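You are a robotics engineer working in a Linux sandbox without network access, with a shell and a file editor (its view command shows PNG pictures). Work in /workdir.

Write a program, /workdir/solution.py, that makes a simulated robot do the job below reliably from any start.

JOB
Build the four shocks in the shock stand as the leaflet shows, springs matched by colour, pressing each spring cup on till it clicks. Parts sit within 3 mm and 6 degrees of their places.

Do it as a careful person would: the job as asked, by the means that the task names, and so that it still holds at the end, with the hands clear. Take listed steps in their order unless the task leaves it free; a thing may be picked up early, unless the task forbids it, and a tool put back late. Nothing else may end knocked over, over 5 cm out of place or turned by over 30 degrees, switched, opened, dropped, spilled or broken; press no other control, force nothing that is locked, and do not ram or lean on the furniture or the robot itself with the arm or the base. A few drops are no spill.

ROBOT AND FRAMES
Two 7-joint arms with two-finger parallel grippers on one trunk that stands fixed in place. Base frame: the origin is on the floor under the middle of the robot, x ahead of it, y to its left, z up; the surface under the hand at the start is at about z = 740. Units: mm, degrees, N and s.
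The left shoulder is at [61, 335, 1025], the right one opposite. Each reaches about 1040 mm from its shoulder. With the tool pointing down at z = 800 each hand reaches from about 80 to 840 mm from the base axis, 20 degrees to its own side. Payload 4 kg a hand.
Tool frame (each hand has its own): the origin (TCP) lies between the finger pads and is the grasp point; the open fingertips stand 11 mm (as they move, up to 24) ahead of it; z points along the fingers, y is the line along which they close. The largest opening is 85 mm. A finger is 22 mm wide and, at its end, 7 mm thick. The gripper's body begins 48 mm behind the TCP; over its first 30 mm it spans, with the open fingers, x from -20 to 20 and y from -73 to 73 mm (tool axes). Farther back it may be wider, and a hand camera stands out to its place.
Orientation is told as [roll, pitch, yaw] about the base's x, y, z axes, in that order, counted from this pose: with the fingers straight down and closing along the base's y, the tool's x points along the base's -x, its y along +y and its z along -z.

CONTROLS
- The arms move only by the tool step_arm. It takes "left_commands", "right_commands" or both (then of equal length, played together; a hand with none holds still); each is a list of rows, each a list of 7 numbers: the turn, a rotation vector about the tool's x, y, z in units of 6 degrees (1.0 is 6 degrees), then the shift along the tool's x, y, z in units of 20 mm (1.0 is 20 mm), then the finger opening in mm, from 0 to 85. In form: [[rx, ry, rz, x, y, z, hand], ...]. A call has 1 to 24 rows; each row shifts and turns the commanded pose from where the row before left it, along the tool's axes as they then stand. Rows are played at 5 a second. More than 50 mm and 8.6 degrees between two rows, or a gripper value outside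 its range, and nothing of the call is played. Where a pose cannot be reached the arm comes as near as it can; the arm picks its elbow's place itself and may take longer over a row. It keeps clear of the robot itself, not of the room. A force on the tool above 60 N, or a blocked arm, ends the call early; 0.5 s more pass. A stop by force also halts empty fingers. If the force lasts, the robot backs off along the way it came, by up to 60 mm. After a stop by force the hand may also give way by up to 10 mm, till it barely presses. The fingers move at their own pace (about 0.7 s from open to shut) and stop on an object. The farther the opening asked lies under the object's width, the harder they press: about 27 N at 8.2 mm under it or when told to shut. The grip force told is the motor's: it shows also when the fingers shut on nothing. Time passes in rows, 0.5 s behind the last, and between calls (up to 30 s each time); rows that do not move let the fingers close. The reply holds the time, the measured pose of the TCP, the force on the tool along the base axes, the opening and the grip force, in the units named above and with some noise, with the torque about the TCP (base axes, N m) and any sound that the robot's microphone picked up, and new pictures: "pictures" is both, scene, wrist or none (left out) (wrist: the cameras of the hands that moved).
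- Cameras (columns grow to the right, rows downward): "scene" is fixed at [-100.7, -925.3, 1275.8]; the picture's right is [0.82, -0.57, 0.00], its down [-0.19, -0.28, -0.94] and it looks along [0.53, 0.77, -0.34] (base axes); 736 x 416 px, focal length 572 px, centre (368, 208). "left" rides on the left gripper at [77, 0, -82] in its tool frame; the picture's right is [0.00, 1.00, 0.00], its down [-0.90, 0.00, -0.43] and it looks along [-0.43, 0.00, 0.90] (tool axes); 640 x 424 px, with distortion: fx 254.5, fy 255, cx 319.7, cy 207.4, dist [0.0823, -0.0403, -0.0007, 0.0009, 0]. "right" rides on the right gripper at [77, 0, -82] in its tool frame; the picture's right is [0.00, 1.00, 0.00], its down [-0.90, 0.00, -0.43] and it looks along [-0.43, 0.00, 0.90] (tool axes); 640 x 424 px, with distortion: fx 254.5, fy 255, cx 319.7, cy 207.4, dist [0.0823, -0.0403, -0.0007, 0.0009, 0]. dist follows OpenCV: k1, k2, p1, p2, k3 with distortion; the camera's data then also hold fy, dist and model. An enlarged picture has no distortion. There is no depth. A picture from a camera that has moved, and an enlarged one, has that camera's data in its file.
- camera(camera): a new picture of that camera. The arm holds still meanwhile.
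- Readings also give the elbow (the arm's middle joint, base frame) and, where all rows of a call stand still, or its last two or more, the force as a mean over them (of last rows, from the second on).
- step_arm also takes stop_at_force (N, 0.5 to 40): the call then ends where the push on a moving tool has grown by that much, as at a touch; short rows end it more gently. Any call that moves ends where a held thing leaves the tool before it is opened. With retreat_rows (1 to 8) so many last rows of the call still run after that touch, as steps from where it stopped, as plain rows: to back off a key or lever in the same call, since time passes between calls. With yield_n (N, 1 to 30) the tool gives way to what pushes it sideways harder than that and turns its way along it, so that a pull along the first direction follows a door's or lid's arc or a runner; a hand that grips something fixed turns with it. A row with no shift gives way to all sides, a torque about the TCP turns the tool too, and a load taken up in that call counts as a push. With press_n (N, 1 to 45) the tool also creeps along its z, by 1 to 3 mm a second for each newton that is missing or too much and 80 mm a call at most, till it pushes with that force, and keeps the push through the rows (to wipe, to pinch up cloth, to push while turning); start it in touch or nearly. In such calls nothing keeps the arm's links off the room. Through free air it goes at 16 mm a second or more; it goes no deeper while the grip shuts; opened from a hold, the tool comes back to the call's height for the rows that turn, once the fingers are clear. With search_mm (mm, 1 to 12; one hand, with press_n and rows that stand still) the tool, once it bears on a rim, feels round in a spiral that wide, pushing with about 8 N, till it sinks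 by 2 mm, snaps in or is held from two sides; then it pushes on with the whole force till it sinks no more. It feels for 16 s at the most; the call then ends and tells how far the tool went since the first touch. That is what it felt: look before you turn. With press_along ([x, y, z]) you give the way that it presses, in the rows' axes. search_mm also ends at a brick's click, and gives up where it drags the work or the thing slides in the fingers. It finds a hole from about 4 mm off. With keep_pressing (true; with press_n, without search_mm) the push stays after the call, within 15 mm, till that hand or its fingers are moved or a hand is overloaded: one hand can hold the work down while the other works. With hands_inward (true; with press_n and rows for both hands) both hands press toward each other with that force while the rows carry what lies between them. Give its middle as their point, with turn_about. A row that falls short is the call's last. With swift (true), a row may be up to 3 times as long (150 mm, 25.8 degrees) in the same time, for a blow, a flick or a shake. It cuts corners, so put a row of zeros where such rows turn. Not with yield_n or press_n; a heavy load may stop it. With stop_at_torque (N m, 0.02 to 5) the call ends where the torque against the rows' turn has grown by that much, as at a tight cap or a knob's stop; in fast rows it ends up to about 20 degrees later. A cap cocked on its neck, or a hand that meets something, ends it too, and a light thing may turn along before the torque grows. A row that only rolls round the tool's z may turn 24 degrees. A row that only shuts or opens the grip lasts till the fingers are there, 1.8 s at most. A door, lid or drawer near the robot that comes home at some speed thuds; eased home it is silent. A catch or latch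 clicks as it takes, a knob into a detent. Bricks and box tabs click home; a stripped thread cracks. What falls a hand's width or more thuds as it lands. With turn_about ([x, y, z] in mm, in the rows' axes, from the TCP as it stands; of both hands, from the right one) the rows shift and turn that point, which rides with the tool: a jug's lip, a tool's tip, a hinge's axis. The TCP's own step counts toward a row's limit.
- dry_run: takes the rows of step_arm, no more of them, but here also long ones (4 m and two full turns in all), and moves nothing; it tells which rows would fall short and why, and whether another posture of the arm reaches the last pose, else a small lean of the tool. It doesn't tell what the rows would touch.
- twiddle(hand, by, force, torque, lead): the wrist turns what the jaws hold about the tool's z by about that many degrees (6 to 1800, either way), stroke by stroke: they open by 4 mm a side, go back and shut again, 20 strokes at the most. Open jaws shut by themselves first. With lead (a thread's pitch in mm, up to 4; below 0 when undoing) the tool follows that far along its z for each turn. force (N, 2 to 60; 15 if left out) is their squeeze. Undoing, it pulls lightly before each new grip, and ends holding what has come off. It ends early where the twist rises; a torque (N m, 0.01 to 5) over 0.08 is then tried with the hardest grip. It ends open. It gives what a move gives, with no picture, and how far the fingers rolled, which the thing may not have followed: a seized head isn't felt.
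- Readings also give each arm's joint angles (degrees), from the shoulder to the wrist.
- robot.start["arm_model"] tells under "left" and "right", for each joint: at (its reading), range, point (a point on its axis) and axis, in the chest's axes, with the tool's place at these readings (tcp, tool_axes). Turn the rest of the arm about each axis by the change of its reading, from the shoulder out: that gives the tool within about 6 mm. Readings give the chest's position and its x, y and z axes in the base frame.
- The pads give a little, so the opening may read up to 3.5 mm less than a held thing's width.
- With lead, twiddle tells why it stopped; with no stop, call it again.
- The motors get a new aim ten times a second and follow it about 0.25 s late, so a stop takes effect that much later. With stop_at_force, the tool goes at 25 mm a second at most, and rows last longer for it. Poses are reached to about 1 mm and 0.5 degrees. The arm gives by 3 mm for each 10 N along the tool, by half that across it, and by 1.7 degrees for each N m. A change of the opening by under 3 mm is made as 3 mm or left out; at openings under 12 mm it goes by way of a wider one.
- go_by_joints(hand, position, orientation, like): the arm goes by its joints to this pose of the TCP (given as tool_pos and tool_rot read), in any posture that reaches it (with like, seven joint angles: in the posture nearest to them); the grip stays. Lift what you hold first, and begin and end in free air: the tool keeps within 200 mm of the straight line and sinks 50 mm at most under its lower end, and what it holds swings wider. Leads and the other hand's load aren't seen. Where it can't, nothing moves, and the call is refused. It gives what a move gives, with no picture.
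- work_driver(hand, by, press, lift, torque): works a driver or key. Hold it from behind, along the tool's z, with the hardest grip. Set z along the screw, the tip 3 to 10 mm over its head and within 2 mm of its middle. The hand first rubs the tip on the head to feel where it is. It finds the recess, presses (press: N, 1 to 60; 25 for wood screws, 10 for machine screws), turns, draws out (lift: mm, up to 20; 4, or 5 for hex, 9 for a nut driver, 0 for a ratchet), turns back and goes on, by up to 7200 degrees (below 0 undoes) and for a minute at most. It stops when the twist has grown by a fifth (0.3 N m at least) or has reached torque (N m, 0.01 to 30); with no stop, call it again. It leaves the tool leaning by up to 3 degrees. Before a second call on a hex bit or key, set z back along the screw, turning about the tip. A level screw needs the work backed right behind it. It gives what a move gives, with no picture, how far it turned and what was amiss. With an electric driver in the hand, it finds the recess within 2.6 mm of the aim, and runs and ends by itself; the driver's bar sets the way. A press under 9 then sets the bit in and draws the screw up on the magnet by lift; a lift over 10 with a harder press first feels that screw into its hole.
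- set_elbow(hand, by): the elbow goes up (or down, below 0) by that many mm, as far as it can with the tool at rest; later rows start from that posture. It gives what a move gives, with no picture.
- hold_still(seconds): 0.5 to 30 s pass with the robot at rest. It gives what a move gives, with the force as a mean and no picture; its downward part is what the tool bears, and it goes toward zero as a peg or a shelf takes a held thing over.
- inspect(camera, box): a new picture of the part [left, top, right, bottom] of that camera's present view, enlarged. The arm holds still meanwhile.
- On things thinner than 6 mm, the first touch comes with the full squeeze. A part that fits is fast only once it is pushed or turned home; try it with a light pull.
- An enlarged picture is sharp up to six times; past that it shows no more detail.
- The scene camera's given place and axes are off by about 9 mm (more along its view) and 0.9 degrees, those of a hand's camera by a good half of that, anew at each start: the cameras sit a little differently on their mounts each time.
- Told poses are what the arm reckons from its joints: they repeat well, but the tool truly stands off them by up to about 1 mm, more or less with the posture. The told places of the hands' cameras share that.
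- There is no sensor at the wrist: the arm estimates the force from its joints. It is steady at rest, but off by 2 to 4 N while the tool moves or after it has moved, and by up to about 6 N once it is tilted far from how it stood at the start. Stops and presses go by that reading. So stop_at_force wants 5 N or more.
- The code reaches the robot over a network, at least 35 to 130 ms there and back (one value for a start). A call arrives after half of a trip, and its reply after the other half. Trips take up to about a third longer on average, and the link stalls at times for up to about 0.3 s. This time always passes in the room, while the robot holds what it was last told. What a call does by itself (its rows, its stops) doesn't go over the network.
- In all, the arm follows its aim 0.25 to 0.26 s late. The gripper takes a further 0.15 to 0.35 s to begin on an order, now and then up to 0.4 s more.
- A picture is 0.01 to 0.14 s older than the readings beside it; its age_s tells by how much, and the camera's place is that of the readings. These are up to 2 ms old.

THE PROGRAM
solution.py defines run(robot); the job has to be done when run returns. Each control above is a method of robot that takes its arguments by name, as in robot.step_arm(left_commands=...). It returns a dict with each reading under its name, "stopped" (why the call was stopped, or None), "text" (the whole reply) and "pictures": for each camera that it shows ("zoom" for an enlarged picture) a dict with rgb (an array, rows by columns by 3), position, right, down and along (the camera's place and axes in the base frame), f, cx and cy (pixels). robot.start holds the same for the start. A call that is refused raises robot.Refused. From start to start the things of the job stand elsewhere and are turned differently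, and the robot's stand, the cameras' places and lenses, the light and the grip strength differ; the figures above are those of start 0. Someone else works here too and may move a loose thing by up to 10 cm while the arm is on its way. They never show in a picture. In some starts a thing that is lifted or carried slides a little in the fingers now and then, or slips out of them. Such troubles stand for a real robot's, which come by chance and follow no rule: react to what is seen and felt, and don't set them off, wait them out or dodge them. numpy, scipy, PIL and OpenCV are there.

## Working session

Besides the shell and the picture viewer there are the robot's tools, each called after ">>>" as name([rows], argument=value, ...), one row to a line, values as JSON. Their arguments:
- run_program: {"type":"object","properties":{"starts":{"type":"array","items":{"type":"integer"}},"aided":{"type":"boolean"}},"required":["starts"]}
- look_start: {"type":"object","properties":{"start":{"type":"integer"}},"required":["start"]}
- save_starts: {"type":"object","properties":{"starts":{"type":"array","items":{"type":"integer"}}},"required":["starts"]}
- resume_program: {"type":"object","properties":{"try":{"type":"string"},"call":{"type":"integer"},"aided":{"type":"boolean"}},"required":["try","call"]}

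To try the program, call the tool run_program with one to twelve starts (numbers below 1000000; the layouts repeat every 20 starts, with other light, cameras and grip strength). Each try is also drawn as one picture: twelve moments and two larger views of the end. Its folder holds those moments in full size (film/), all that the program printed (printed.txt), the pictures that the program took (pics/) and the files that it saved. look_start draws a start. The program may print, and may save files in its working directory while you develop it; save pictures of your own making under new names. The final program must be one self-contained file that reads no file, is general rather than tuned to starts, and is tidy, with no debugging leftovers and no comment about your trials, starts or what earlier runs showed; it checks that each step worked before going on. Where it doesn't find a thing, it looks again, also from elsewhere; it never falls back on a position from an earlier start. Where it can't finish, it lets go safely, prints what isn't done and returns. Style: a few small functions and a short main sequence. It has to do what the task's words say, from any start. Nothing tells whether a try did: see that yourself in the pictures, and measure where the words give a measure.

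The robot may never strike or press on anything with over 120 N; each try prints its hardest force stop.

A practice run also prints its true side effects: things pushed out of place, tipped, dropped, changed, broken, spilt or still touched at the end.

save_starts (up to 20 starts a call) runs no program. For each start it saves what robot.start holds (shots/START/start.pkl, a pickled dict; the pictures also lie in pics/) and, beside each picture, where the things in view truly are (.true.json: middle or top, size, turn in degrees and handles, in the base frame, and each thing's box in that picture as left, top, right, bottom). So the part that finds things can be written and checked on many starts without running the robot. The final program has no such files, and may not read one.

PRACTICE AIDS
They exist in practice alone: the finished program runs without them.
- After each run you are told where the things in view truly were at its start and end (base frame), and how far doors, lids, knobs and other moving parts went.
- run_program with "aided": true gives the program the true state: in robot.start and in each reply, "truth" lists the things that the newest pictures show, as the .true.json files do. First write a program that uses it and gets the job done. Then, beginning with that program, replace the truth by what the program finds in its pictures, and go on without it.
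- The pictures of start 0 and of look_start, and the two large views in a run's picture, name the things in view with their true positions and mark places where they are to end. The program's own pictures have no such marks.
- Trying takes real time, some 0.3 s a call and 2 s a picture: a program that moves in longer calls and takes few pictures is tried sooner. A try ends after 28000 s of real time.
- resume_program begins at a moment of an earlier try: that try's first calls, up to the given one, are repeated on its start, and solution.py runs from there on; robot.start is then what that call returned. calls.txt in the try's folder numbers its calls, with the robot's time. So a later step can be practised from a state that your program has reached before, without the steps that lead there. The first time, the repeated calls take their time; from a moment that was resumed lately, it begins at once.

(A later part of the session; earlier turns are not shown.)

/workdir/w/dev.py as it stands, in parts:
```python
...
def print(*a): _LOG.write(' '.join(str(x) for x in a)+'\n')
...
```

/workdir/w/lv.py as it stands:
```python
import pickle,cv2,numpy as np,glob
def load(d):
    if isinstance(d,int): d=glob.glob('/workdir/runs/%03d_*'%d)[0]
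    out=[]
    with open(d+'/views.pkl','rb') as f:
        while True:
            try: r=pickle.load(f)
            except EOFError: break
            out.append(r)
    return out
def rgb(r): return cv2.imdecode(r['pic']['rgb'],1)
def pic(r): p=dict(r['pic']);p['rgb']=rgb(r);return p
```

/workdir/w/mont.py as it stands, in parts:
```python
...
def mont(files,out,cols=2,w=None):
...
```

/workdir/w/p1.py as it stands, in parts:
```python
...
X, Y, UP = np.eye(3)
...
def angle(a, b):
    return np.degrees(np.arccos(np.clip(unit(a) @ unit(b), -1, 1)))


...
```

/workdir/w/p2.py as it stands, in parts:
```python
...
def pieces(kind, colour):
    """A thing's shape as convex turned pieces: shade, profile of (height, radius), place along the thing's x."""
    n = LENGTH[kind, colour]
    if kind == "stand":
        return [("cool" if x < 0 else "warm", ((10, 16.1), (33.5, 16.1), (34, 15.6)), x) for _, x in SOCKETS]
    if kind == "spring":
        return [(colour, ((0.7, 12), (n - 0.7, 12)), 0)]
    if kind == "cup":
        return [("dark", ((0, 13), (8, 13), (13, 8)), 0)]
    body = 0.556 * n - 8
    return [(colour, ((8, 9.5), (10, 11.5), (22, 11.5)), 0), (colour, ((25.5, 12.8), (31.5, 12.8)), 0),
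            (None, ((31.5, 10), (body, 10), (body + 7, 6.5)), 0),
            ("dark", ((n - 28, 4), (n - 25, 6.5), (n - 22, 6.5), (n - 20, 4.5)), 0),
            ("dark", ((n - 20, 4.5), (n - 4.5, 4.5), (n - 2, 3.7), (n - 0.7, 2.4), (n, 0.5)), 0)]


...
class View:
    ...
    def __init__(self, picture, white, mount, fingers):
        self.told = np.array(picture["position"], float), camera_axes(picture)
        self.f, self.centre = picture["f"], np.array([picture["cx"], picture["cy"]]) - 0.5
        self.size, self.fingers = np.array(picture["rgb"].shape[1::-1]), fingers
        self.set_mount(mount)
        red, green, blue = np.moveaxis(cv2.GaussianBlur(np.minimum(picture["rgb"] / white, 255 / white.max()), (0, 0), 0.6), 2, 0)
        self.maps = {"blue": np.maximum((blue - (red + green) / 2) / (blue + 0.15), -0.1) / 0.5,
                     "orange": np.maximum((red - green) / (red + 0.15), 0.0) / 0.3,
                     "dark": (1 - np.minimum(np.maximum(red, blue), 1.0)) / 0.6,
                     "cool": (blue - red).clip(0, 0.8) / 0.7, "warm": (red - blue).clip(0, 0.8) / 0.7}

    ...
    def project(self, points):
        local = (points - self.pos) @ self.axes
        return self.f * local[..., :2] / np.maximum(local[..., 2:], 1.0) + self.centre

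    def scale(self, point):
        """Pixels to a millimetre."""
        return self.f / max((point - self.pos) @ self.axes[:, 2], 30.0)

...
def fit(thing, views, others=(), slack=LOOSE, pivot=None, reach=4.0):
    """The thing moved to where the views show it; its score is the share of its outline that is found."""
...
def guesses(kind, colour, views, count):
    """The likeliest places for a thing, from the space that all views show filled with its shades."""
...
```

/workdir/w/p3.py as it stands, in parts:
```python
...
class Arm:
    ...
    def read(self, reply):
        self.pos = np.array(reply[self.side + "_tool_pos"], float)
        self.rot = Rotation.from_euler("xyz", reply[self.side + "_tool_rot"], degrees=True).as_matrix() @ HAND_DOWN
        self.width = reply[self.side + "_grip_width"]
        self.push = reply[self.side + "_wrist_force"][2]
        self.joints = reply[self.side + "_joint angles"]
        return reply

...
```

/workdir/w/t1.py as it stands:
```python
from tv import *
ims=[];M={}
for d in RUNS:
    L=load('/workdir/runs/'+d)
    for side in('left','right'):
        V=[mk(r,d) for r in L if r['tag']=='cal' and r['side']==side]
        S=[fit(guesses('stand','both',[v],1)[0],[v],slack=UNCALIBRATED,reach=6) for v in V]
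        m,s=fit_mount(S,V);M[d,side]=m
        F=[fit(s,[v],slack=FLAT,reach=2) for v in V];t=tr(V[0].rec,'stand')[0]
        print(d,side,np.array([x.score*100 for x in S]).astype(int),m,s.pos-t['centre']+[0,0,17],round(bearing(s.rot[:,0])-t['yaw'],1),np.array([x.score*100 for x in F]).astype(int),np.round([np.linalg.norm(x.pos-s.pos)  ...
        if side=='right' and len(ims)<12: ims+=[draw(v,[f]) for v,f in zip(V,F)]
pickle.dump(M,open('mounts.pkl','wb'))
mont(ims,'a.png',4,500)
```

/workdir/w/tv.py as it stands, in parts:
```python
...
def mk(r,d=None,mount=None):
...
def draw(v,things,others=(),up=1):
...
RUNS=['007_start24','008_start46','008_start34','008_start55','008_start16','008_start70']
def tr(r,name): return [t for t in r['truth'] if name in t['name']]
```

View /workdir/w/a.png

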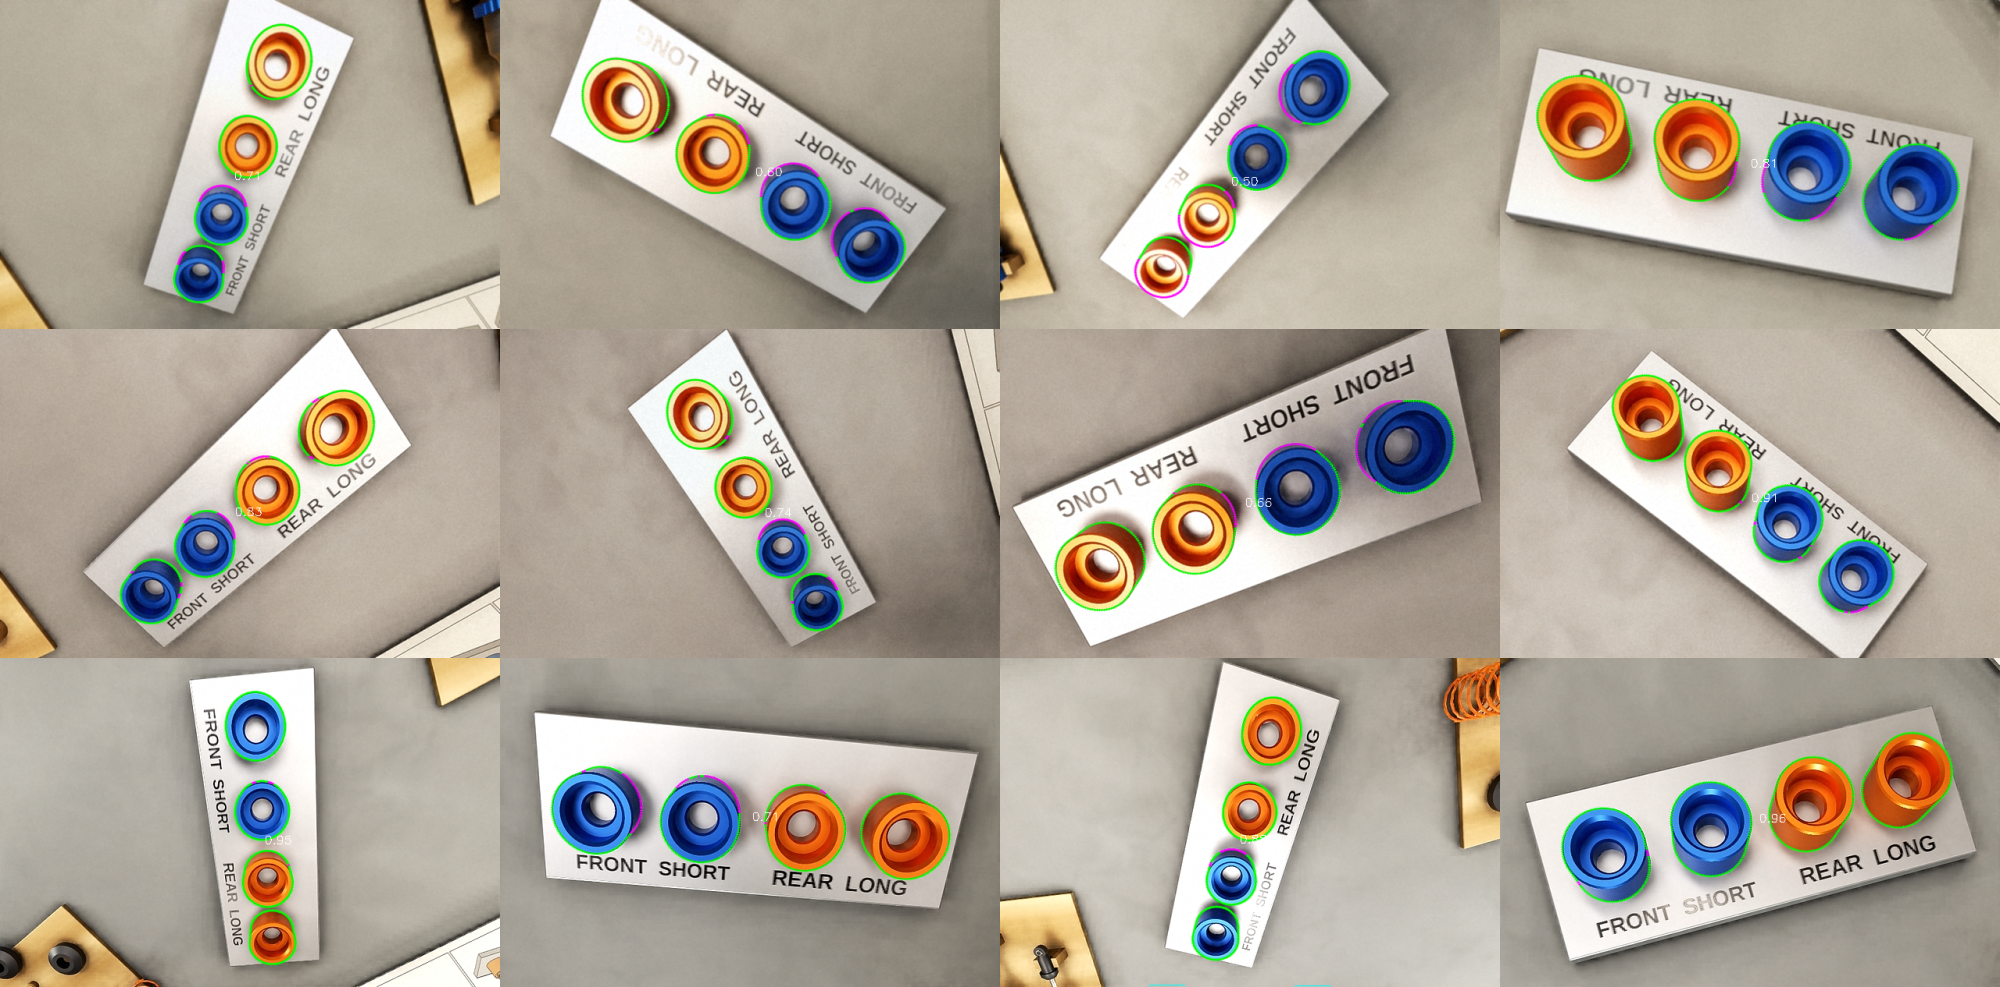

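```bash
cd /workdir/w; python3 - <<'E'
p=open('p2.py').read()
p=p.replace('''"cool" if x < 0 else "warm"''','''"blue" if x < 0 else "warm"''')
p=p.replace('''"cool": (blue - red).clip(0, 0.8) / 0.7, "warm": (red - blue).clip(0, 0.8) / 0.7}''','''"warm": ((red - blue) / (red + 0.4)).clip(0, 0.5) / 0.4}''')
p=p.replace('''np.maximum((blue - (red + green) / 2) / (blue + 0.15), -0.1) / 0.5''','''np.maximum((blue - (red + green) / 2) / (blue + 0.3), -0.1) / 0.45''')
open('p2.py','w').write(p)
E
python3 t1.py
cat > t2.py <<'E'
from tv import *
M=pickle.load(open('mounts.pkl','rb'))
NAMES={('shock','blue'):'short shock',('shock','orange'):'long shock',('spring','blue'):'short coil',('spring','orange'):'long coil',('cup','dark'):'cup'}
def err(t,rec):
    T=tr(rec,NAMES[t.kind,t.colour])
    if not T: return 99,None,None
    b=min(T,key=lambda x:np.linalg.norm(t.middle-x['centre']));e=t.middle-b['centre']
    return np.linalg.norm(e),e,b
if __name__=='__main__':
  ims=[]
  for d in RUNS:
    L=load('/workdir/runs/'+d)
    for i,r in enumerate(L[:-1]):
        if not r['tag'].startswith(sys.argv[1]) or L[i+1]['tag']!=r['tag']:continue
        V=[mk(x,d,M[d,x['side']]) for x in L[i:i+2]];t0=time.time();A=[]
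        for k,c in NAMES:
            G=guesses(k,c,V,8)
            for g in G:
                f=fit(g,V,reach=4);n,e,b=err(f,r);n0=err(g,r)[0]
                A.append((f,g,n0,n,e,b))
        print(d,i,r['tag'],r['side'],'%.1f'%(time.time()-t0))
        for f,g,n0,n,e,b in A:
            if n<5 or f.score>.45 or g.score>.5: print('   ',f.kind,f.colour,'g%.2f f%.2f'%(g.score,f.score),'e0 %.0f'%n0,e if n<8 else 'FALSE',' tilt %.0f/%s'%(angle(f.axis,UP),b and b['tilt']))
        ims.append(draw(V[0],[a[0] for a in A if a[0].score>.45]))
        if len(ims)>=int(sys.argv[2]):break
    if len(ims)>=int(sys.argv[2]):break
  mont(ims,'a.png',3,640)
E
python3 t2.py survey 6
```

```text
007_start24 left [83 89 81 90] [ -4.4  -4.9 -11.9   0.2  -0.3  -0.2] [-0.4 -0.1 -0.1] 0.6 [82 88 81 88] [0.21, 0.3, 0.26, 0.12]
007_start24 right [94 91 52 95] [-0.5 -1.8  5.6 -0.3  0.2  0.4] [ 0.2  0.1 -0.7] 0.6 [95 91 54 95] [0.1, 0.26, 0.1, 0.06]
008_start46 left [84 92 89 95] [-6.3 -2.6 10.3 -0.6  0.4 -0.8] [ 0.6 -0.7 -0.5] 1.0 [82 92 88 95] [0.19, 0.13, 0.27, 0.19]
008_start46 right [91 93 85 96] [ 6.1 -0.9  3.   0.4 -1.2  0. ] [ 0.8  0.9 -0.4] -0.5 [91 94 82 95] [0.11, 0.26, 0.15, 0.1]
008_start34 left [91 92 91 86] [-4.1 -2.6  3.8 -0.4  0.1 -0.4] [ 0.4 -0.4  0. ] 0.2 [91 92 91 88] [0.06, 0.08, 0.1, 0.06]
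008_start34 right [96 90 94 96] [-3.1 -3.7 -7.6 -0.9  0.2 -0.5] [-1.7 -0.  -1.2] 0.9 [97 90 94 96] [0.05, 0.11, 0.1, 0.15]
008_start55 left [92 95 88 96] [ 6.4 -2.5  3.9  0.5  1.2  0.3] [-0.3 -1.1 -0.4] -0.2 [91 94 88 95] [0.14, 0.29, 0.17, 0.09]
008_start55 right [86 94 91 97] [-0.6 -1.6 -3.6 -0.4  0.5  0.7] [ 0.9  1.2 -1. ] -1.4 [86 95 90 94] [0.28, 0.35, 0.77, 0.15]
008_start16 left [92 88 87 87] [  0.9   1.5 -10.3   0.5   0.   -0.9] [-0.4 -0.4 -0.6] 0.8 [92 80 76 86] [0.11, 0.21, 0.2, 0.15]
008_start16 right [93 87 89 95] [ 4.2  2.8  4.4 -0.3  0.4 -0.5] [ 1.   1.1 -0.9] 0.1 [91 87 92 95] [0.02, 0.12, 0.06, 0.08]
008_start70 left [95 85 92 95] [-1.5 -2.1 -5.8 -0.8 -0.1 -0. ] [ 1.2 -0.2 -0.3] 0.6 [96 85 92 96] [0.04, 0.06, 0.04, 0.03]
008_start70 right [87 93 88 89] [ 4.4 -0.5 -0.1  0.2 -0.3 -0.4] [-0.5  0.2  0.1] 0.7 [86 92 88 89] [0.09, 0.25, 0.08, 0.05]
007_start24 4 survey left 2.7
    shock blue g0.48 f0.56 e0 1 [ 1.5  1.2 -0.8]  tilt 89/90
    shock blue g0.47 f0.68 e0 1 [ 2.5  0.1 -1.2]  tilt 90/90
    shock blue g0.22 f0.45 e0 14 [-1.1  2.2 -5.3]  tilt 103/90
    shock orange g0.61 f0.65 e0 2 [ 1.5  0.8 -0.5]  tilt 93/90
    shock orange g0.56 f0.61 e0 2 [ 1.5  0.6 -0.6]  tilt 93/90
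    spring blue g0.60 f0.42 e0 427 FALSE  tilt 1/0
    spring blue g0.43 f0.48 e0 562 FALSE  tilt 11/0
007_start24 13 survey right 2.6
    spring blue g0.57 f0.83 e0 2 [ 1.5 -1.4 -3.5]  tilt 1/0
    spring blue g0.55 f0.71 e0 2 [ 1.4 -1.2 -3.1]  tilt 1/0
    spring orange g0.72 f0.73 e0 2 [ 1.5 -1.2 -5.2]  tilt 1/0
    spring orange g0.61 f0.69 e0 3 [ 2.2 -1.4 -4.4]  tilt 1/0
    spring orange g0.29 f0.45 e0 238 FALSE  tilt 85/0
    cup dark g0.78 f0.49 e0 2 [ 1.2 -1.7 -4. ]  tilt 7/31
    cup dark g0.69 f0.61 e0 3 [ 1.2 -0.7 -2.7]  tilt 4/0
    cup dark g0.68 f0.64 e0 2 [ 1.  -1.1 -1.2]  tilt 2/0
    cup dark g0.68 f0.50 e0 4 [ 1.7 -2.2 -0.7]  tilt 26/0
    cup dark g0.52 f0.09 e0 273 FALSE  tilt 21/0
008_start46 4 survey left 2.6
    shock blue g0.43 f0.44 e0 4 [3.  0.3 1.7]  tilt 87/90
    shock orange g0.47 f0.41 e0 3 [ 3.8  1.4 -0.5]  tilt 91/90
    shock orange g0.41 f0.44 e0 2 [ 2.6  1.9 -0.2]  tilt 93/90
    spring blue g0.61 f0.33 e0 427 FALSE  tilt 4/0
008_start46 13 survey right 2.8
    spring blue g0.55 f0.80 e0 2 [ 0.9 -2.  -5.2]  tilt 0/0
    spring blue g0.42 f0.70 e0 2 [ 0.9 -1.2 -3.2]  tilt 1/0
    spring orange g0.86 f0.66 e0 3 [-0.3 -2.3 -3.6]  tilt 93/90
    spring orange g0.81 f0.65 e0 3 [ 1.  -0.7 -4.4]  tilt 0/0
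    spring orange g0.63 f0.66 e0 3 [-0.3 -2.3 -3.6]  tilt 87/90
    spring orange g0.33 f0.55 e0 14 [3.9 0.5 4. ]  tilt 64/90
    cup dark g0.78 f0.53 e0 4 [ 1.8 -0.6 -1.3]  tilt 8/23
    cup dark g0.74 f0.59 e0 2 [-0.4 -1.2  0.4]  tilt 22/0
    cup dark g0.73 f0.70 e0 2 [-0.5 -0.3 -1.3]  tilt 1/0
    cup dark g0.72 f0.72 e0 2 [ 0.2  0.4 -1.2]  tilt 4/0
    cup dark g0.52 f0.09 e0 341 FALSE  tilt 14/0
008_start34 4 survey left 2.8
    shock blue g0.65 f0.64 e0 2 [ 1.4 -0.2  1. ]  tilt 92/90
    shock blue g0.63 f0.59 e0 2 [ 1.2 -0.   0.7]  tilt 92/90
    shock orange g0.66 f0.78 e0 1 [1.9 0.5 0.2]  tilt 92/90
    shock orange g0.63 f0.75 e0 2 [ 1.7 -0.6  0.1]  tilt 92/90
    spring blue g0.77 f0.45 e0 408 FALSE  tilt 1/0
    spring blue g0.51 f0.32 e0 528 FALSE  tilt 7/0
    cup dark g0.56 f0.09 e0 737 FALSE  tilt 8/0
008_start34 13 survey right 3.1
    spring blue g0.54 f0.77 e0 4 [-2.1  1.5 -2. ]  tilt 1/0
    spring blue g0.52 f0.74 e0 4 [-1.8  1.8 -3.2]  tilt 1/0
    spring blue g0.39 f0.46 e0 24 FALSE  tilt 59/0
    spring orange g0.72 f0.86 e0 2 [-1.1  2.4 -0.5]  tilt 1/0
    spring orange g0.67 f0.75 e0 2 [-3.5  1.5 -1.9]  tilt 1/0
    spring orange g0.59 f0.37 e0 28 FALSE  tilt 110/0
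    spring orange g0.52 f0.37 e0 37 FALSE  tilt 95/0
    spring orange g0.51 f0.28 e0 28 FALSE  tilt 66/0
    spring orange g0.51 f0.43 e0 38 FALSE  tilt 76/0
    cup dark g0.79 f0.64 e0 2 [-0.8  0.2  0.3]  tilt 15/0
    cup dark g0.78 f0.63 e0 2 [-0.5 -1.3  0. ]  tilt 18/0
    cup dark g0.76 f0.80 e0 2 [-2.5  0.3 -1.7]  tilt 5/0
    cup dark g0.69 f0.73 e0 2 [-2.1 -0.5 -1.3]  tilt 1/0
```

```bash
cd /workdir/w; cat > t3.py <<'E'
from t2 import *
ims=[];want=sys.argv[1]
def tilt(f): return angle(f.axis,UP)
for d in RUNS:
    L=load('/workdir/runs/'+d)
    for i,r in enumerate(L[:-2]):
        if not r['tag'].startswith('pair') or L[i+1]['tag']!=r['tag'] or want not in r['tag']:continue
        V=[mk(x,d,M[d,x['side']]) for x in L[i:i+3]]
        k,c=[kc for kc,n in NAMES.items() if n in r['tag']][0]
        G=[g for g in guesses(k,c,V[:2],12) if np.linalg.norm((g.middle-V[0].aim[0])[:2])<20]
        f=max([fit(g,V[:2]) for g in G],key=lambda f:f.score);f3=fit(f,V,reach=3);f1=fit(f,V[2:],slack=np.array([1,1,1,3,3,3]),reach=3)
        b=err(f,r)[2]
        print(d[4:],k,c,'true',b['tilt'],*['| %.2f %s %.0f'%(x.score,err(x,r)[1],tilt(x)) for x in(f,f3,f1)])
        im=draw(V[2],[f3]);p=V[2].project(f3.middle).astype(int);h=int(V[2].scale(f3.middle)*(20 if k=='cup' else 45))
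        ims.append(cv2.getRectSubPix(im,(2*h,2*h),tuple(map(float,p))))
        if k=='cup':
            im=draw(V[0],[f3],up=3);p=V[0].project(f3.middle)*3;h=int(V[0].scale(f3.middle)*60);ims.append(cv2.getRectSubPix(im,(2*h,2*h),tuple(map(float,p))))
mont(ims,'a.png',6,310)
E
python3 t3.py shock; python3 t3.py coil; cp a.png b.png; python3 t3.py cup
```

```text
start24 shock blue true 90 | 0.62 [ 1.5  2.  -1. ] 91 | 0.52 [1.6 1.2 2.9] 87 | 0.76 [-0.7  0.9 -1. ] 89
start46 shock blue true 90 | 0.36 [ 3.2 -1.5  4.3] 82 | 0.40 [ 3.3 -1.6  4. ] 82 | 0.54 [ 3.6 -2.   3.8] 84
start34 shock blue true 90 | 0.68 [ 1.9  0.3 -0.5] 90 | 0.59 [ 2.2 -0.1  1.6] 88 | 0.79 [ 0.5 -0.1 -1.2] 89
start55 shock blue true 90 | 0.73 [ 0.7 -1.3 -2.2] 91 | 0.61 [ 0.6 -1.3 -1.9] 91 | 0.68 [-0.6 -0.9 -2.5] 90
start16 shock blue true 90 | 0.46 [ 1.1  2.  -3.4] 89 | 0.33 [ 1.1  0.4 -1.4] 90 | 0.68 [-0.1 -1.8 -2.8] 89
start70 shock blue true 90 | 0.71 [ 1.8  0.9 -1.8] 90 | 0.67 [ 1.8  0.6 -0.8] 89 | 0.78 [ 1.2  0.1 -2.1] 90
start24 spring blue true 0 | 0.90 [ 1.4  1.2 -0.8] 0 | 0.87 [ 1.3  1.  -0.6] 0 | 0.96 [ 1.1  0.1 -1.7] 1
start46 spring orange true 90 | 0.82 [ 1.4 -0.3 -2.5] 88 | 0.84 [ 1.6 -0.6 -2.4] 90 | 0.97 [ 1.8 -0.7 -2.5] 88
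start46 spring blue true 0 | 0.80 [ 0.7  0.3 -0.9] 0 | 0.79 [ 0.8  0.2 -2.3] 1 | 0.96 [ 1.   0.4 -1.9] 1
start34 spring blue true 0 | 0.68 [-0.2  1.4 -3.2] 1 | 0.66 [-0.1  0.7 -2.2] 1 | 0.81 [-0.1  0.1 -3. ] 1
start55 spring orange true 90 | 0.87 [ 1.   0.2 -2.6] 90 | 0.65 [ 0.9  0.3 -2.7] 90 | 0.97 [-1.9  1.2 -3.3] 91
start55 spring blue true 0 | 0.64 [-0.4  0.4 -0.5] 2 | 0.60 [-0.8  1.6 -3.9] 1 | 0.85 [-0.5  2.4 -2.2] 2
start16 spring orange true 90 | 0.86 [ 0.8  1.  -1.8] 84 | 0.77 [ 1.3  1.1 -3.3] 89 | 0.88 [-0.   1.  -3.4] 88
start16 spring blue true 0 | 0.62 [ 1.5  1.3 -3.7] 1 | 0.72 [ 1.1  1.3 -2.9] 1 | 0.96 [ 0.8  1.  -3.6] 1
start70 spring orange true 90 | 0.90 [-0.4  1.   0.4] 91 | 0.87 [-0.2  0.8 -1. ] 91 | 0.90 [ 0.3  1.3 -0.1] 91
start70 spring orange true 90 | 0.85 [-0.1  0.8 -0.3] 90 | 0.87 [ 0.   0.9 -0.7] 90 | 0.95 [ 0.2 -0.2 -1.7] 88
start70 spring blue true 0 | 0.82 [ 0.1  0.7 -0.4] 0 | 0.92 [ 0.   0.6 -0.5] 1 | 0.95 [-0.2  0.4 -1. ] 1
start24 cup dark true 31 | 0.55 [ 1.  -0.3  0.6] 23 | 0.59 [ 1.2 -0.8 -1.4] 27 | 0.60 [ 2.2 -0.6  0.2] 24
start24 cup dark true 0 | 0.97 [1.3 0.5 0.7] 2 | 0.87 [1.2 0.6 0.8] 2 | 0.81 [ 0.4  0.5 -0.2] 2
start46 cup dark true 23 | 0.77 [ 0.7  0.2 -0.1] 17 | 0.78 [ 1.  -0.1 -1.1] 21 | 0.80 [ 1.3  0.2 -0.5] 20
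start46 cup dark true 0 | 0.74 [ 0.9  0.2 -0.9] 2 | 0.71 [ 0.9 -0.2 -0.9] 1 | 0.78 [ 0.7 -0.2 -0.9] 2
start34 cup dark true 0 | 0.70 [-1.1 -0.  -1.1] 4 | 0.65 [-1.  -1.  -2.7] 3 | 0.65 [-0.4 -1.1 -1.7] 3
start34 cup dark true 0 | 0.60 [-1.1 -0.6  0.3] 2 | 0.59 [-1.1 -1.  -1.6] 1 | 0.64 [-0.3 -1.2 -0.3] 6
start55 cup dark true 0 | 0.59 [ 0.4 -0.3 -4.3] 4 | 0.52 [ 0.4 -0.2 -4. ] 3 | 0.86 [-1.3  2.2 -3.5] 3
start55 cup dark true 0 | 0.59 [ 0.9 -1.  -2.5] 4 | 0.53 [ 1.  -1.  -2.6] 3 | 0.82 [-0.8  1.5 -2.4] 3
start16 cup dark true 0 | 0.88 [ 1.   1.1 -0.7] 2 | 0.87 [ 1.   1.  -1.2] 2 | 0.83 [ 1.   0.9 -1.3] 2
start16 cup dark true 0 | 0.92 [ 0.7  0.8 -1.3] 2 | 0.88 [ 0.8  0.6 -2. ] 3 | 0.92 [ 1.1  0.7 -1.6] 3
start70 cup dark true 23 | 0.84 [-0.5  0.8  0.7] 20 | 0.85 [-0.4  0.6 -0.1] 20 | 0.87 [-0.   0.5  0. ] 20
start70 cup dark true 0 | 0.97 [-0.4  0.2  0.2] 2 | 0.93 [-0.3  0.1 -0.1] 2 | 0.85 [-0.3 -0.1 -0.4] 3
```

View /workdir/w/a.png

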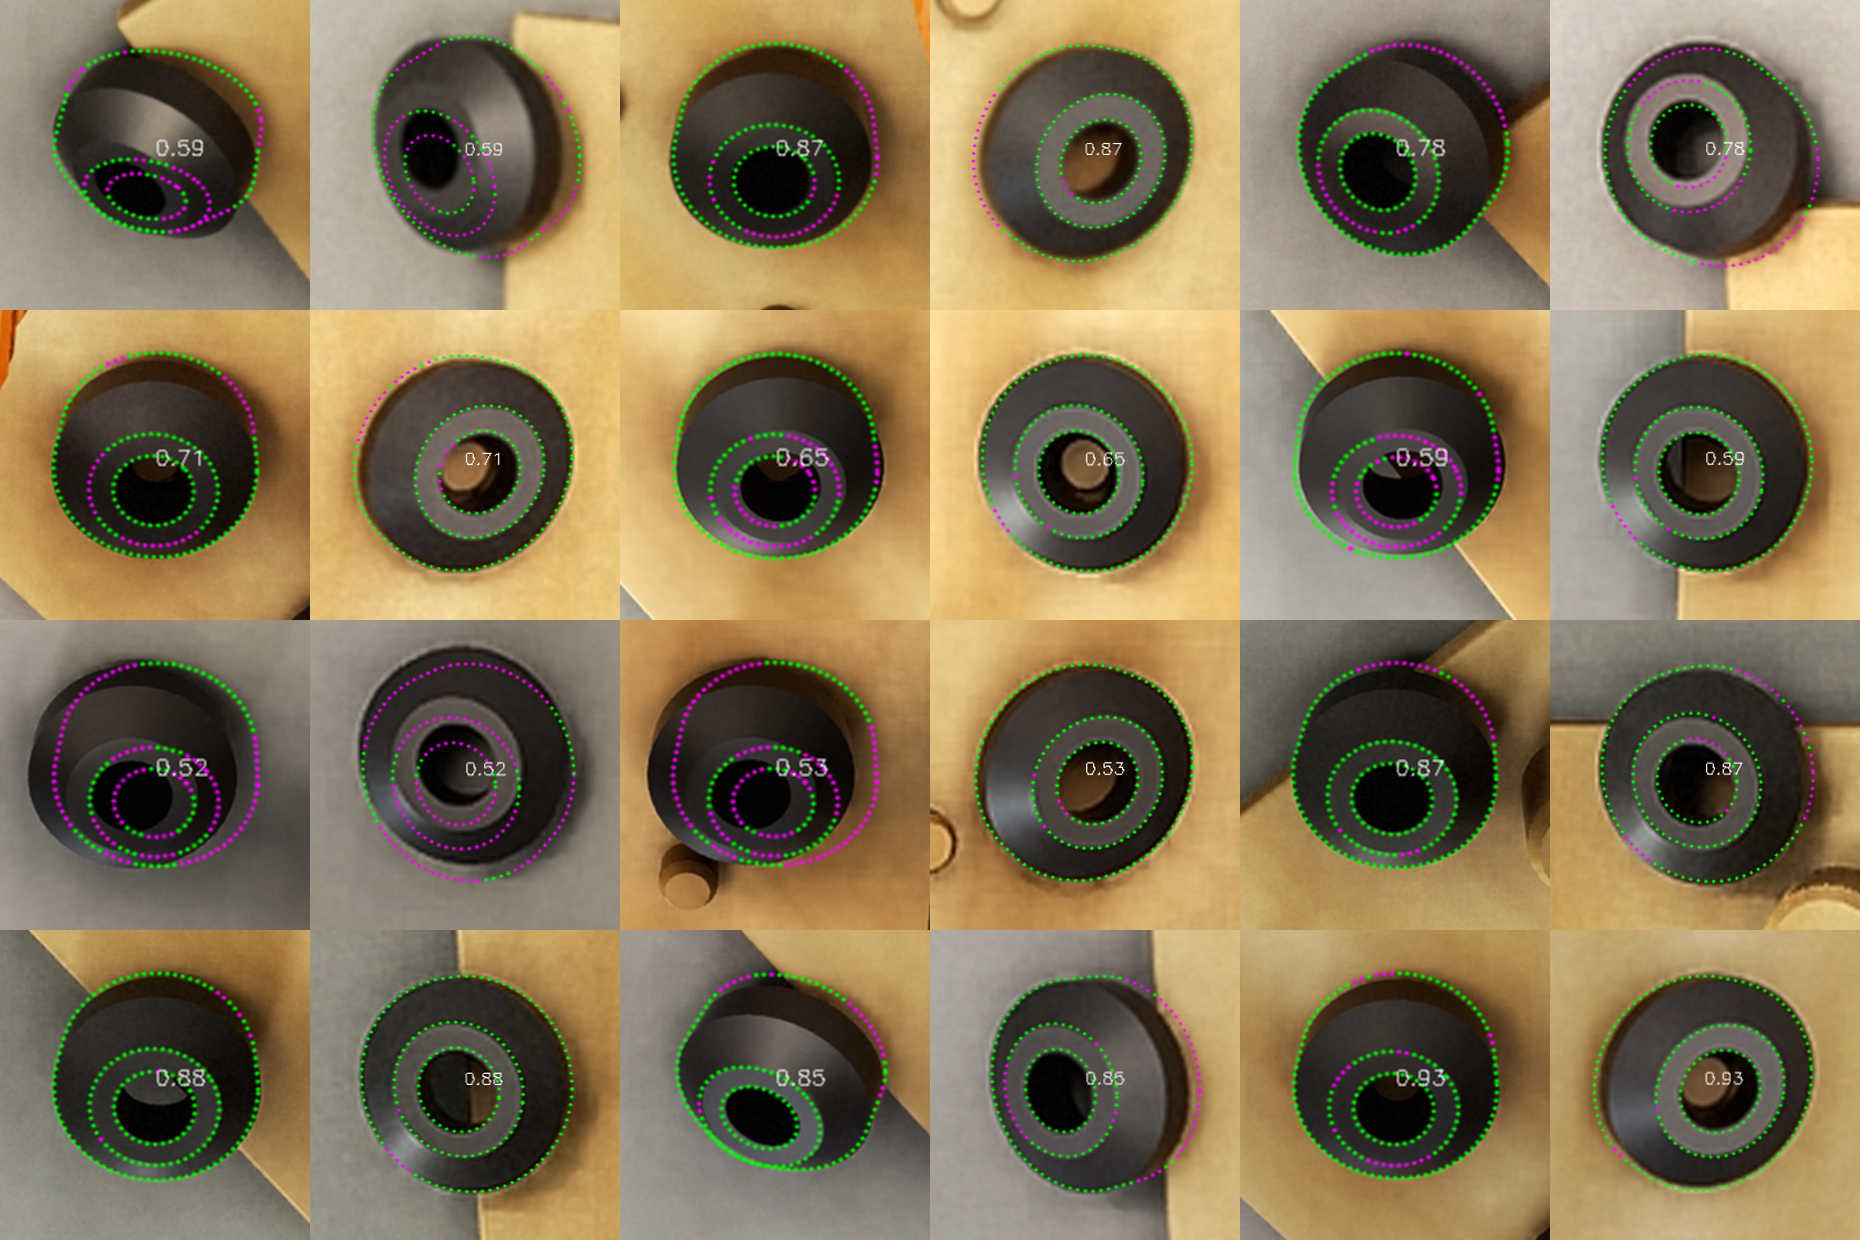

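View /workdir/w/b.png

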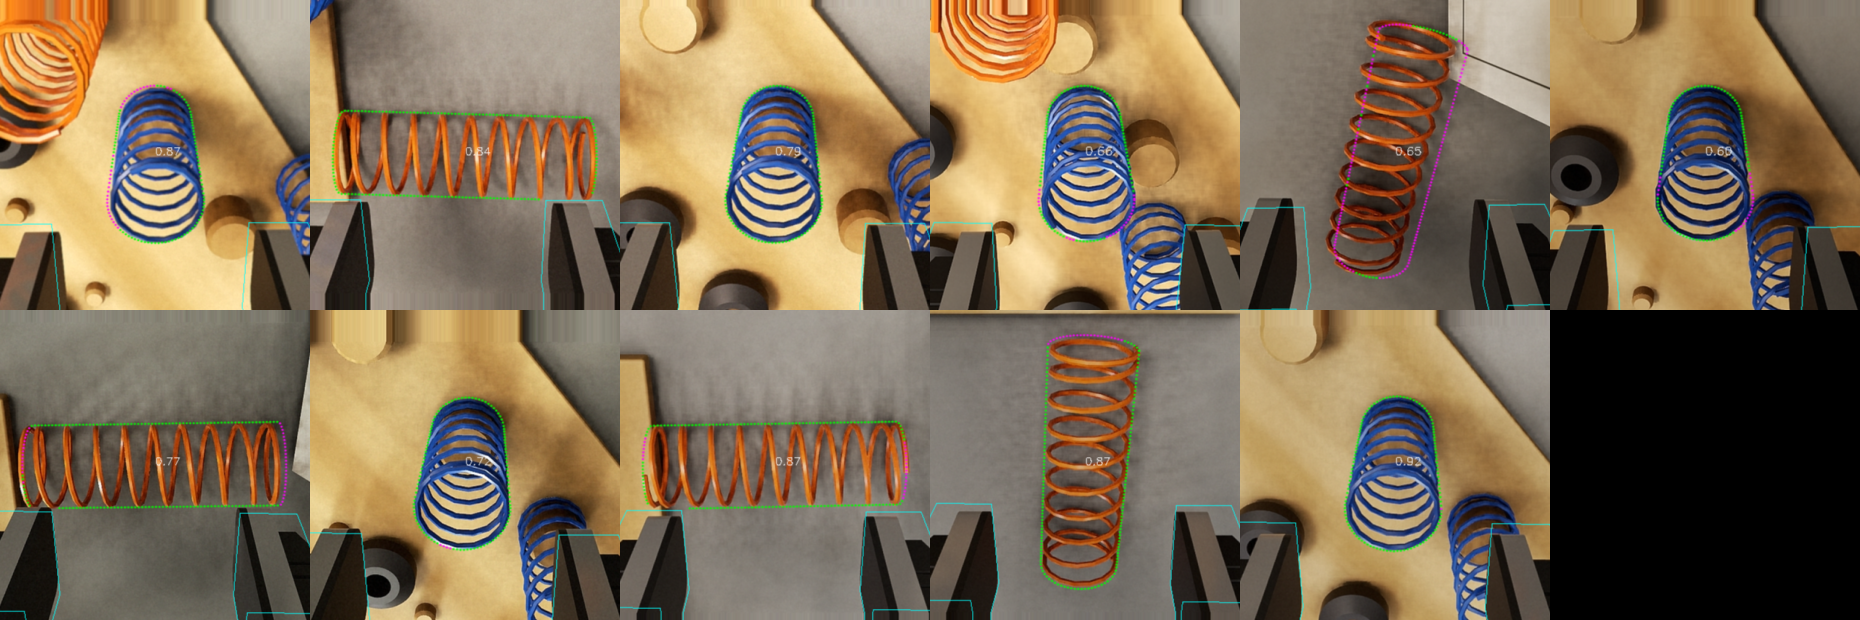

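```bash
cd /workdir/w; cat > t4.py <<'E'
from t2 import *
ims=[]
for d in RUNS[:4]:
    L=load('/workdir/runs/'+d)
    V=[mk(x,d,M[d,x['side']]) for x in L[6:9]];r=L[6]
    A=[]
    for c in('blue','orange'):
        A+=[f for f in [fit(g,V[:2],slack=np.array([5,5,3,1,1,8])) for g in guesses('shock',c,V[:2],3)] if f.score>.25]
    for f in A: print(d,f.colour,'%.2f'%f.score,err(f,r)[1],round(angle(f.axis,UP)))
    im=draw(V[0],A,up=2);p=V[0].project(V[0].aim[0]-[0,25,0])*2
    ims.append(cv2.getRectSubPix(im,(700,480),tuple(map(float,p))))
    f=min(A,key=lambda f:np.linalg.norm(f.middle-V[0].aim[0]));f=fit(f,V[2:],slack=np.array([2,2,1,1,1,3]),reach=3);print('   near','%.2f'%f.score,err(f,r)[1])
    ims.append(draw(V[2],[f])[:,170:470])
ims=[np.hstack([a,np.pad(b,((0,480-len(b)),(0,0),(0,0)))]) for a,b in zip(ims[::2],ims[1::2])]
mont(ims,'a.png',2)
E
python3 t4.py
```

```text
007_start24 blue 0.61 [ 1.5  1.9 -1.4] 90
007_start24 orange 0.72 [ 1.6  1.2 -0.7] 91
   near 0.78 [-1.2  0.9 -1.8]
008_start46 blue 0.32 [ 2.5 -0.3 -2.2] 89
008_start46 orange 0.40 [ 2.8  0.6 -1.9] 90
   near 0.77 [ 1.9 -2.3 -2.1]
008_start34 blue 0.61 [ 2.   0.4 -0.9] 90
008_start34 orange 0.65 [ 1.9 -0.3 -0.7] 90
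   near 0.73 [ 0.3 -0.1 -1.7]
008_start55 blue 0.72 [ 0.7 -1.3 -2.4] 91
008_start55 orange 0.75 [ 1.  -1.1 -1.9] 91
   near 0.69 [-0.9 -0.8 -3.1]
```

View /workdir/w/a.png

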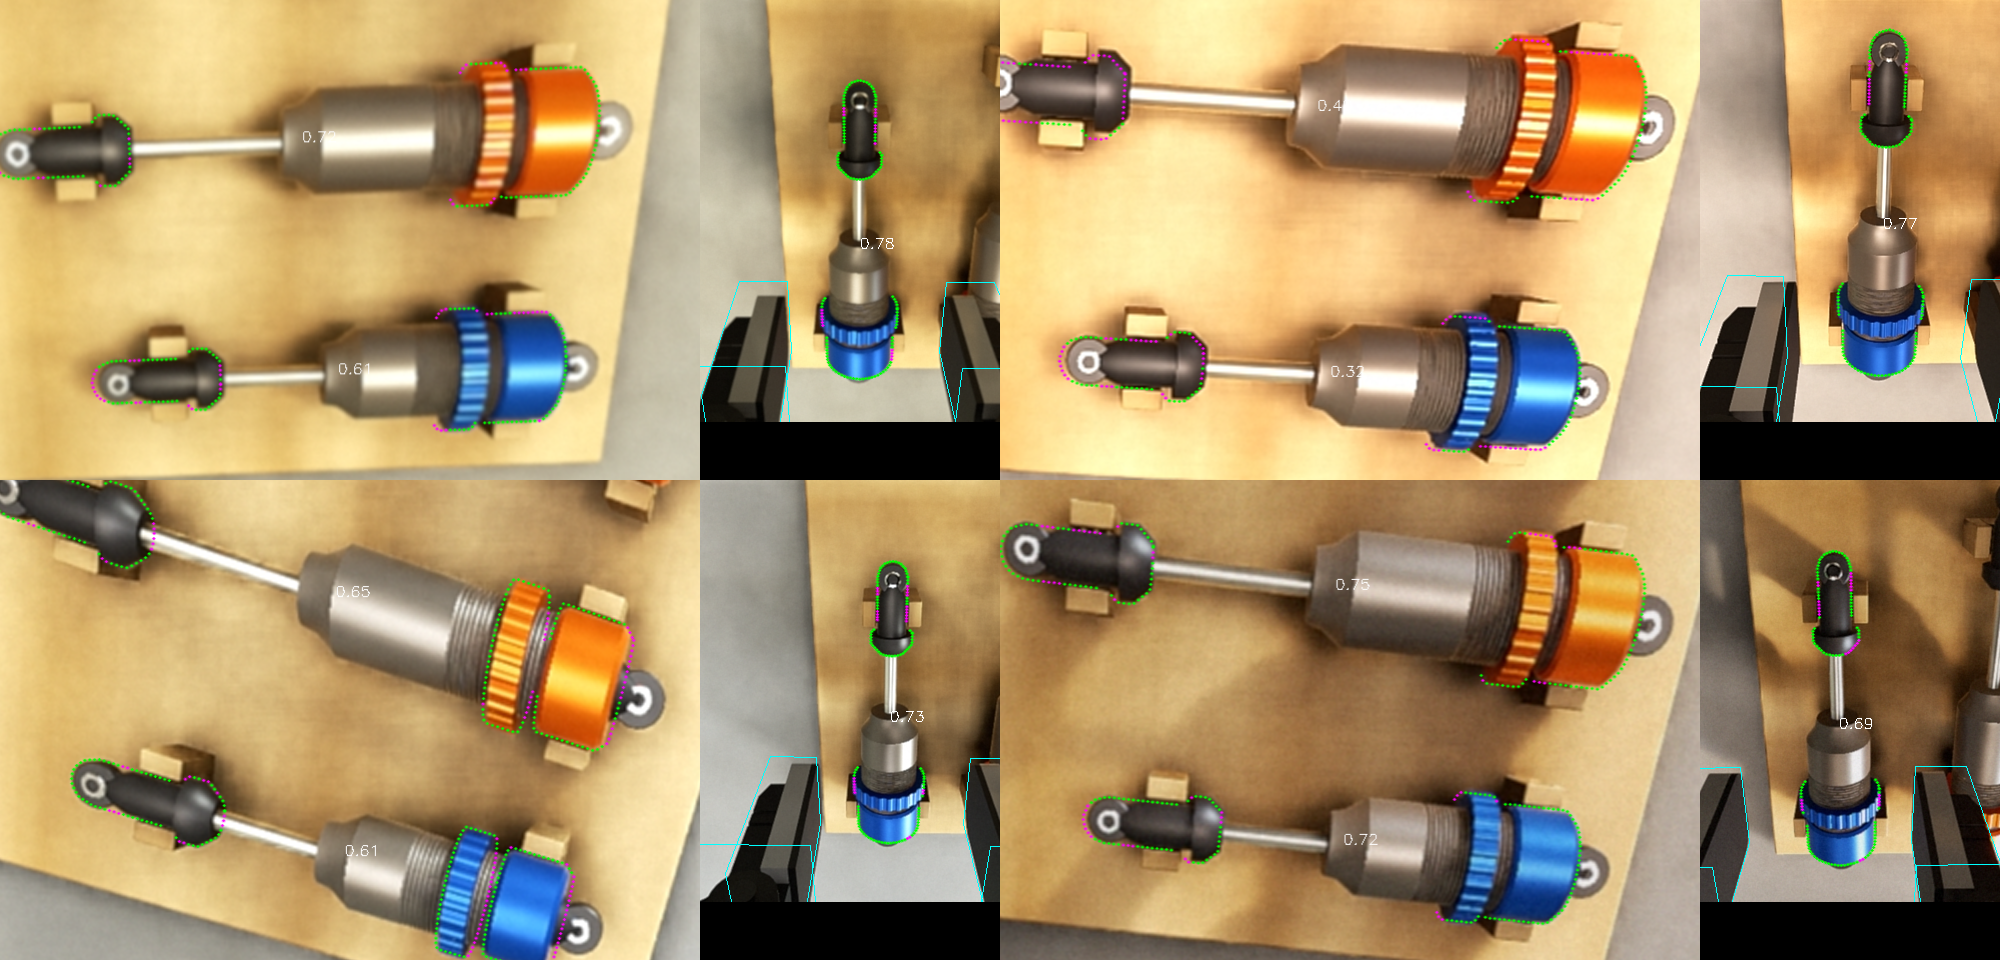

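```bash
cd /workdir; head -3 runs/008_start12/log.txt; python3 - <<'E'
import pickle,numpy as np
for i in range(20):
    s=pickle.load(open(f'shots/{i}/start.pkl','rb'))
    print(i,*[f"{np.round(s[c+'_tool_pos']).astype(int).tolist()} {np.round(s[c+'_tool_rot']).astype(int).tolist()} q{np.round(s[c+'_joint angles']).astype(int).tolist()}" for c in('left','right')])
print(s['arm_model']['left']['range'],s['arm_model']['right']['range'])
E
grep -h travel runs/008_start{46,55,70}/log.txt | awk '{print}' | grep -E "q \[ ?-?1[0-9][0-9]|q \[ *-?[0-9]+ +-" | head
```

```text
     travel 3.1 right [ 400. -420.  980.] w76 D439 q [-30  11 -18 108   4  62 101]
     travel 5.0 left [470.8 151.7 917. ] w65 D486 q [163 -39 119  99  37  65  82]
     look 0 cal left
0 [447, 107, 1086] [0, 0, 0] q[12, 21, -26, 76, 9, 85, 142] [489, -238, 984] [0, 0, 0] q[-24, 31, -56, 91, 27, 72, 143]
1 [530, 120, 1008] [0, 0, 0] q[6, 34, -33, 73, 18, 79, 142] [538, -322, 1005] [0, 0, 0] q[-29, 34, -52, 81, 27, 78, 156]
2 [513, 180, 985] [0, 0, 0] q[-10, 33, -46, 84, 24, 74, 141] [506, -200, 1009] [0, 0, 0] q[-16, 32, -54, 83, 26, 78, 141]
3 [453, 79, 1056] [0, 0, 0] q[18, 24, -22, 77, 9, 81, 140] [444, -313, 1076] [0, 0, 0] q[-50, 34, -88, 88, 33, 90, 142]
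4 [519, 161, 1019] [0, 0, 0] q[-4, 32, -41, 77, 21, 79, 143] [468, -276, 1070] [0, 0, 0] q[-39, 32, -78, 84, 32, 89, 142]
5 [451, 88, 1034] [0, 0, 0] q[14, 24, -27, 81, 11, 77, 139] [410, -357, 1091] [0, 0, 0] q[113, -37, 75, 94, 35, 96, 142]
6 [563, 320, 987] [0, 0, 0] q[-32, 44, -66, 77, 40, 83, 148] [436, -147, 1054] [0, 0, 0] q[-2, 20, -40, 86, 12, 79, 142]
7 [447, 108, 1079] [0, 0, 0] q[12, 21, -26, 77, 9, 84, 142] [524, -344, 988] [0, 0, 0] q[-39, 39, -66, 86, 36, 79, 151]
8 [536, 89, 988] [0, 0, 0] q[10, 37, -31, 71, 18, 77, 140] [475, -384, 1043] [0, 0, 0] q[39, 25, 70, 90, -24, 81, -147]
9 [435, 147, 1054] [0, 0, 0] q[2, 18, -32, 86, 10, 78, 145] [497, -221, 991] [0, 0, 0] q[-21, 32, -56, 88, 28, 74, 141]
10 [374, 43, 1042] [0, 0, 0] q[37, 17, -7, 87, 2, 76, 136] [471, -376, 1035] [0, 0, 0] q[40, 24, 68, 92, -23, 79, -149]
11 [529, 124, 1011] [0, 0, 0] q[7, 32, -29, 73, 15, 78, 144] [513, -414, 1065] [0, 0, 0] q[27, 28, 62, 79, -25, 87, -147]
12 [492, 305, 1089] [0, 0, 0] q[135, -36, 94, 81, 36, 95, 144] [526, -134, 1012] [0, 0, 0] q[0, 34, -40, 74, 21, 79, 141]
13 [436, 144, 1054] [0, 0, 0] q[2, 19, -33, 86, 10, 79, 144] [534, -363, 1025] [0, 0, 0] q[29, 30, 56, 81, -25, 81, -154]
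14 [451, 91, 1046] [0, 0, 0] q[17, 23, -22, 80, 8, 79, 141] [473, -412, 1039] [0, 0, 0] q[39, 33, 83, 90, -32, 86, -135]
15 [468, 278, 1057] [0, 0, 0] q[-34, 25, -63, 86, 23, 82, 150] [429, -164, 1090] [0, 0, 0] q[-9, 18, -45, 83, 12, 85, 144]
16 [437, 143, 1078] [0, 0, 0] q[-2, 20, -41, 82, 13, 83, 141] [492, -232, 1025] [0, 0, 0] q[-26, 32, -64, 85, 29, 80, 141]
17 [495, 223, 1015] [0, 0, 0] q[-10, 25, -35, 86, 14, 74, 153] [500, -213, 986] [0, 0, 0] q[-17, 32, -51, 88, 25, 73, 143]
18 [528, 128, 994] [0, 0, 0] q[4, 34, -35, 76, 19, 76, 142] [464, -284, 1040] [0, 0, 0] q[-41, 37, -84, 90, 37, 86, 137]
19 [434, 151, 1090] [0, 0, 0] q[-3, 18, -40, 81, 12, 85, 143] [494, -227, 1022] [0, 0, 0] q[-25, 33, -64, 85, 30, 81, 140]
[[-175.0, 175.0], [-126.0, 126.0], [-175.0, 175.0], [2.0, 145.0], [-175.0, 175.0], [-117.0, 117.0], [-175.0, 175.0]] [[-175.0, 175.0], [-126.0, 126.0], [-175.0, 175.0], [2.0, 145.0], [-175.0, 175.0], [-117.0, 117.0], [-175.0, 175.0]]
```

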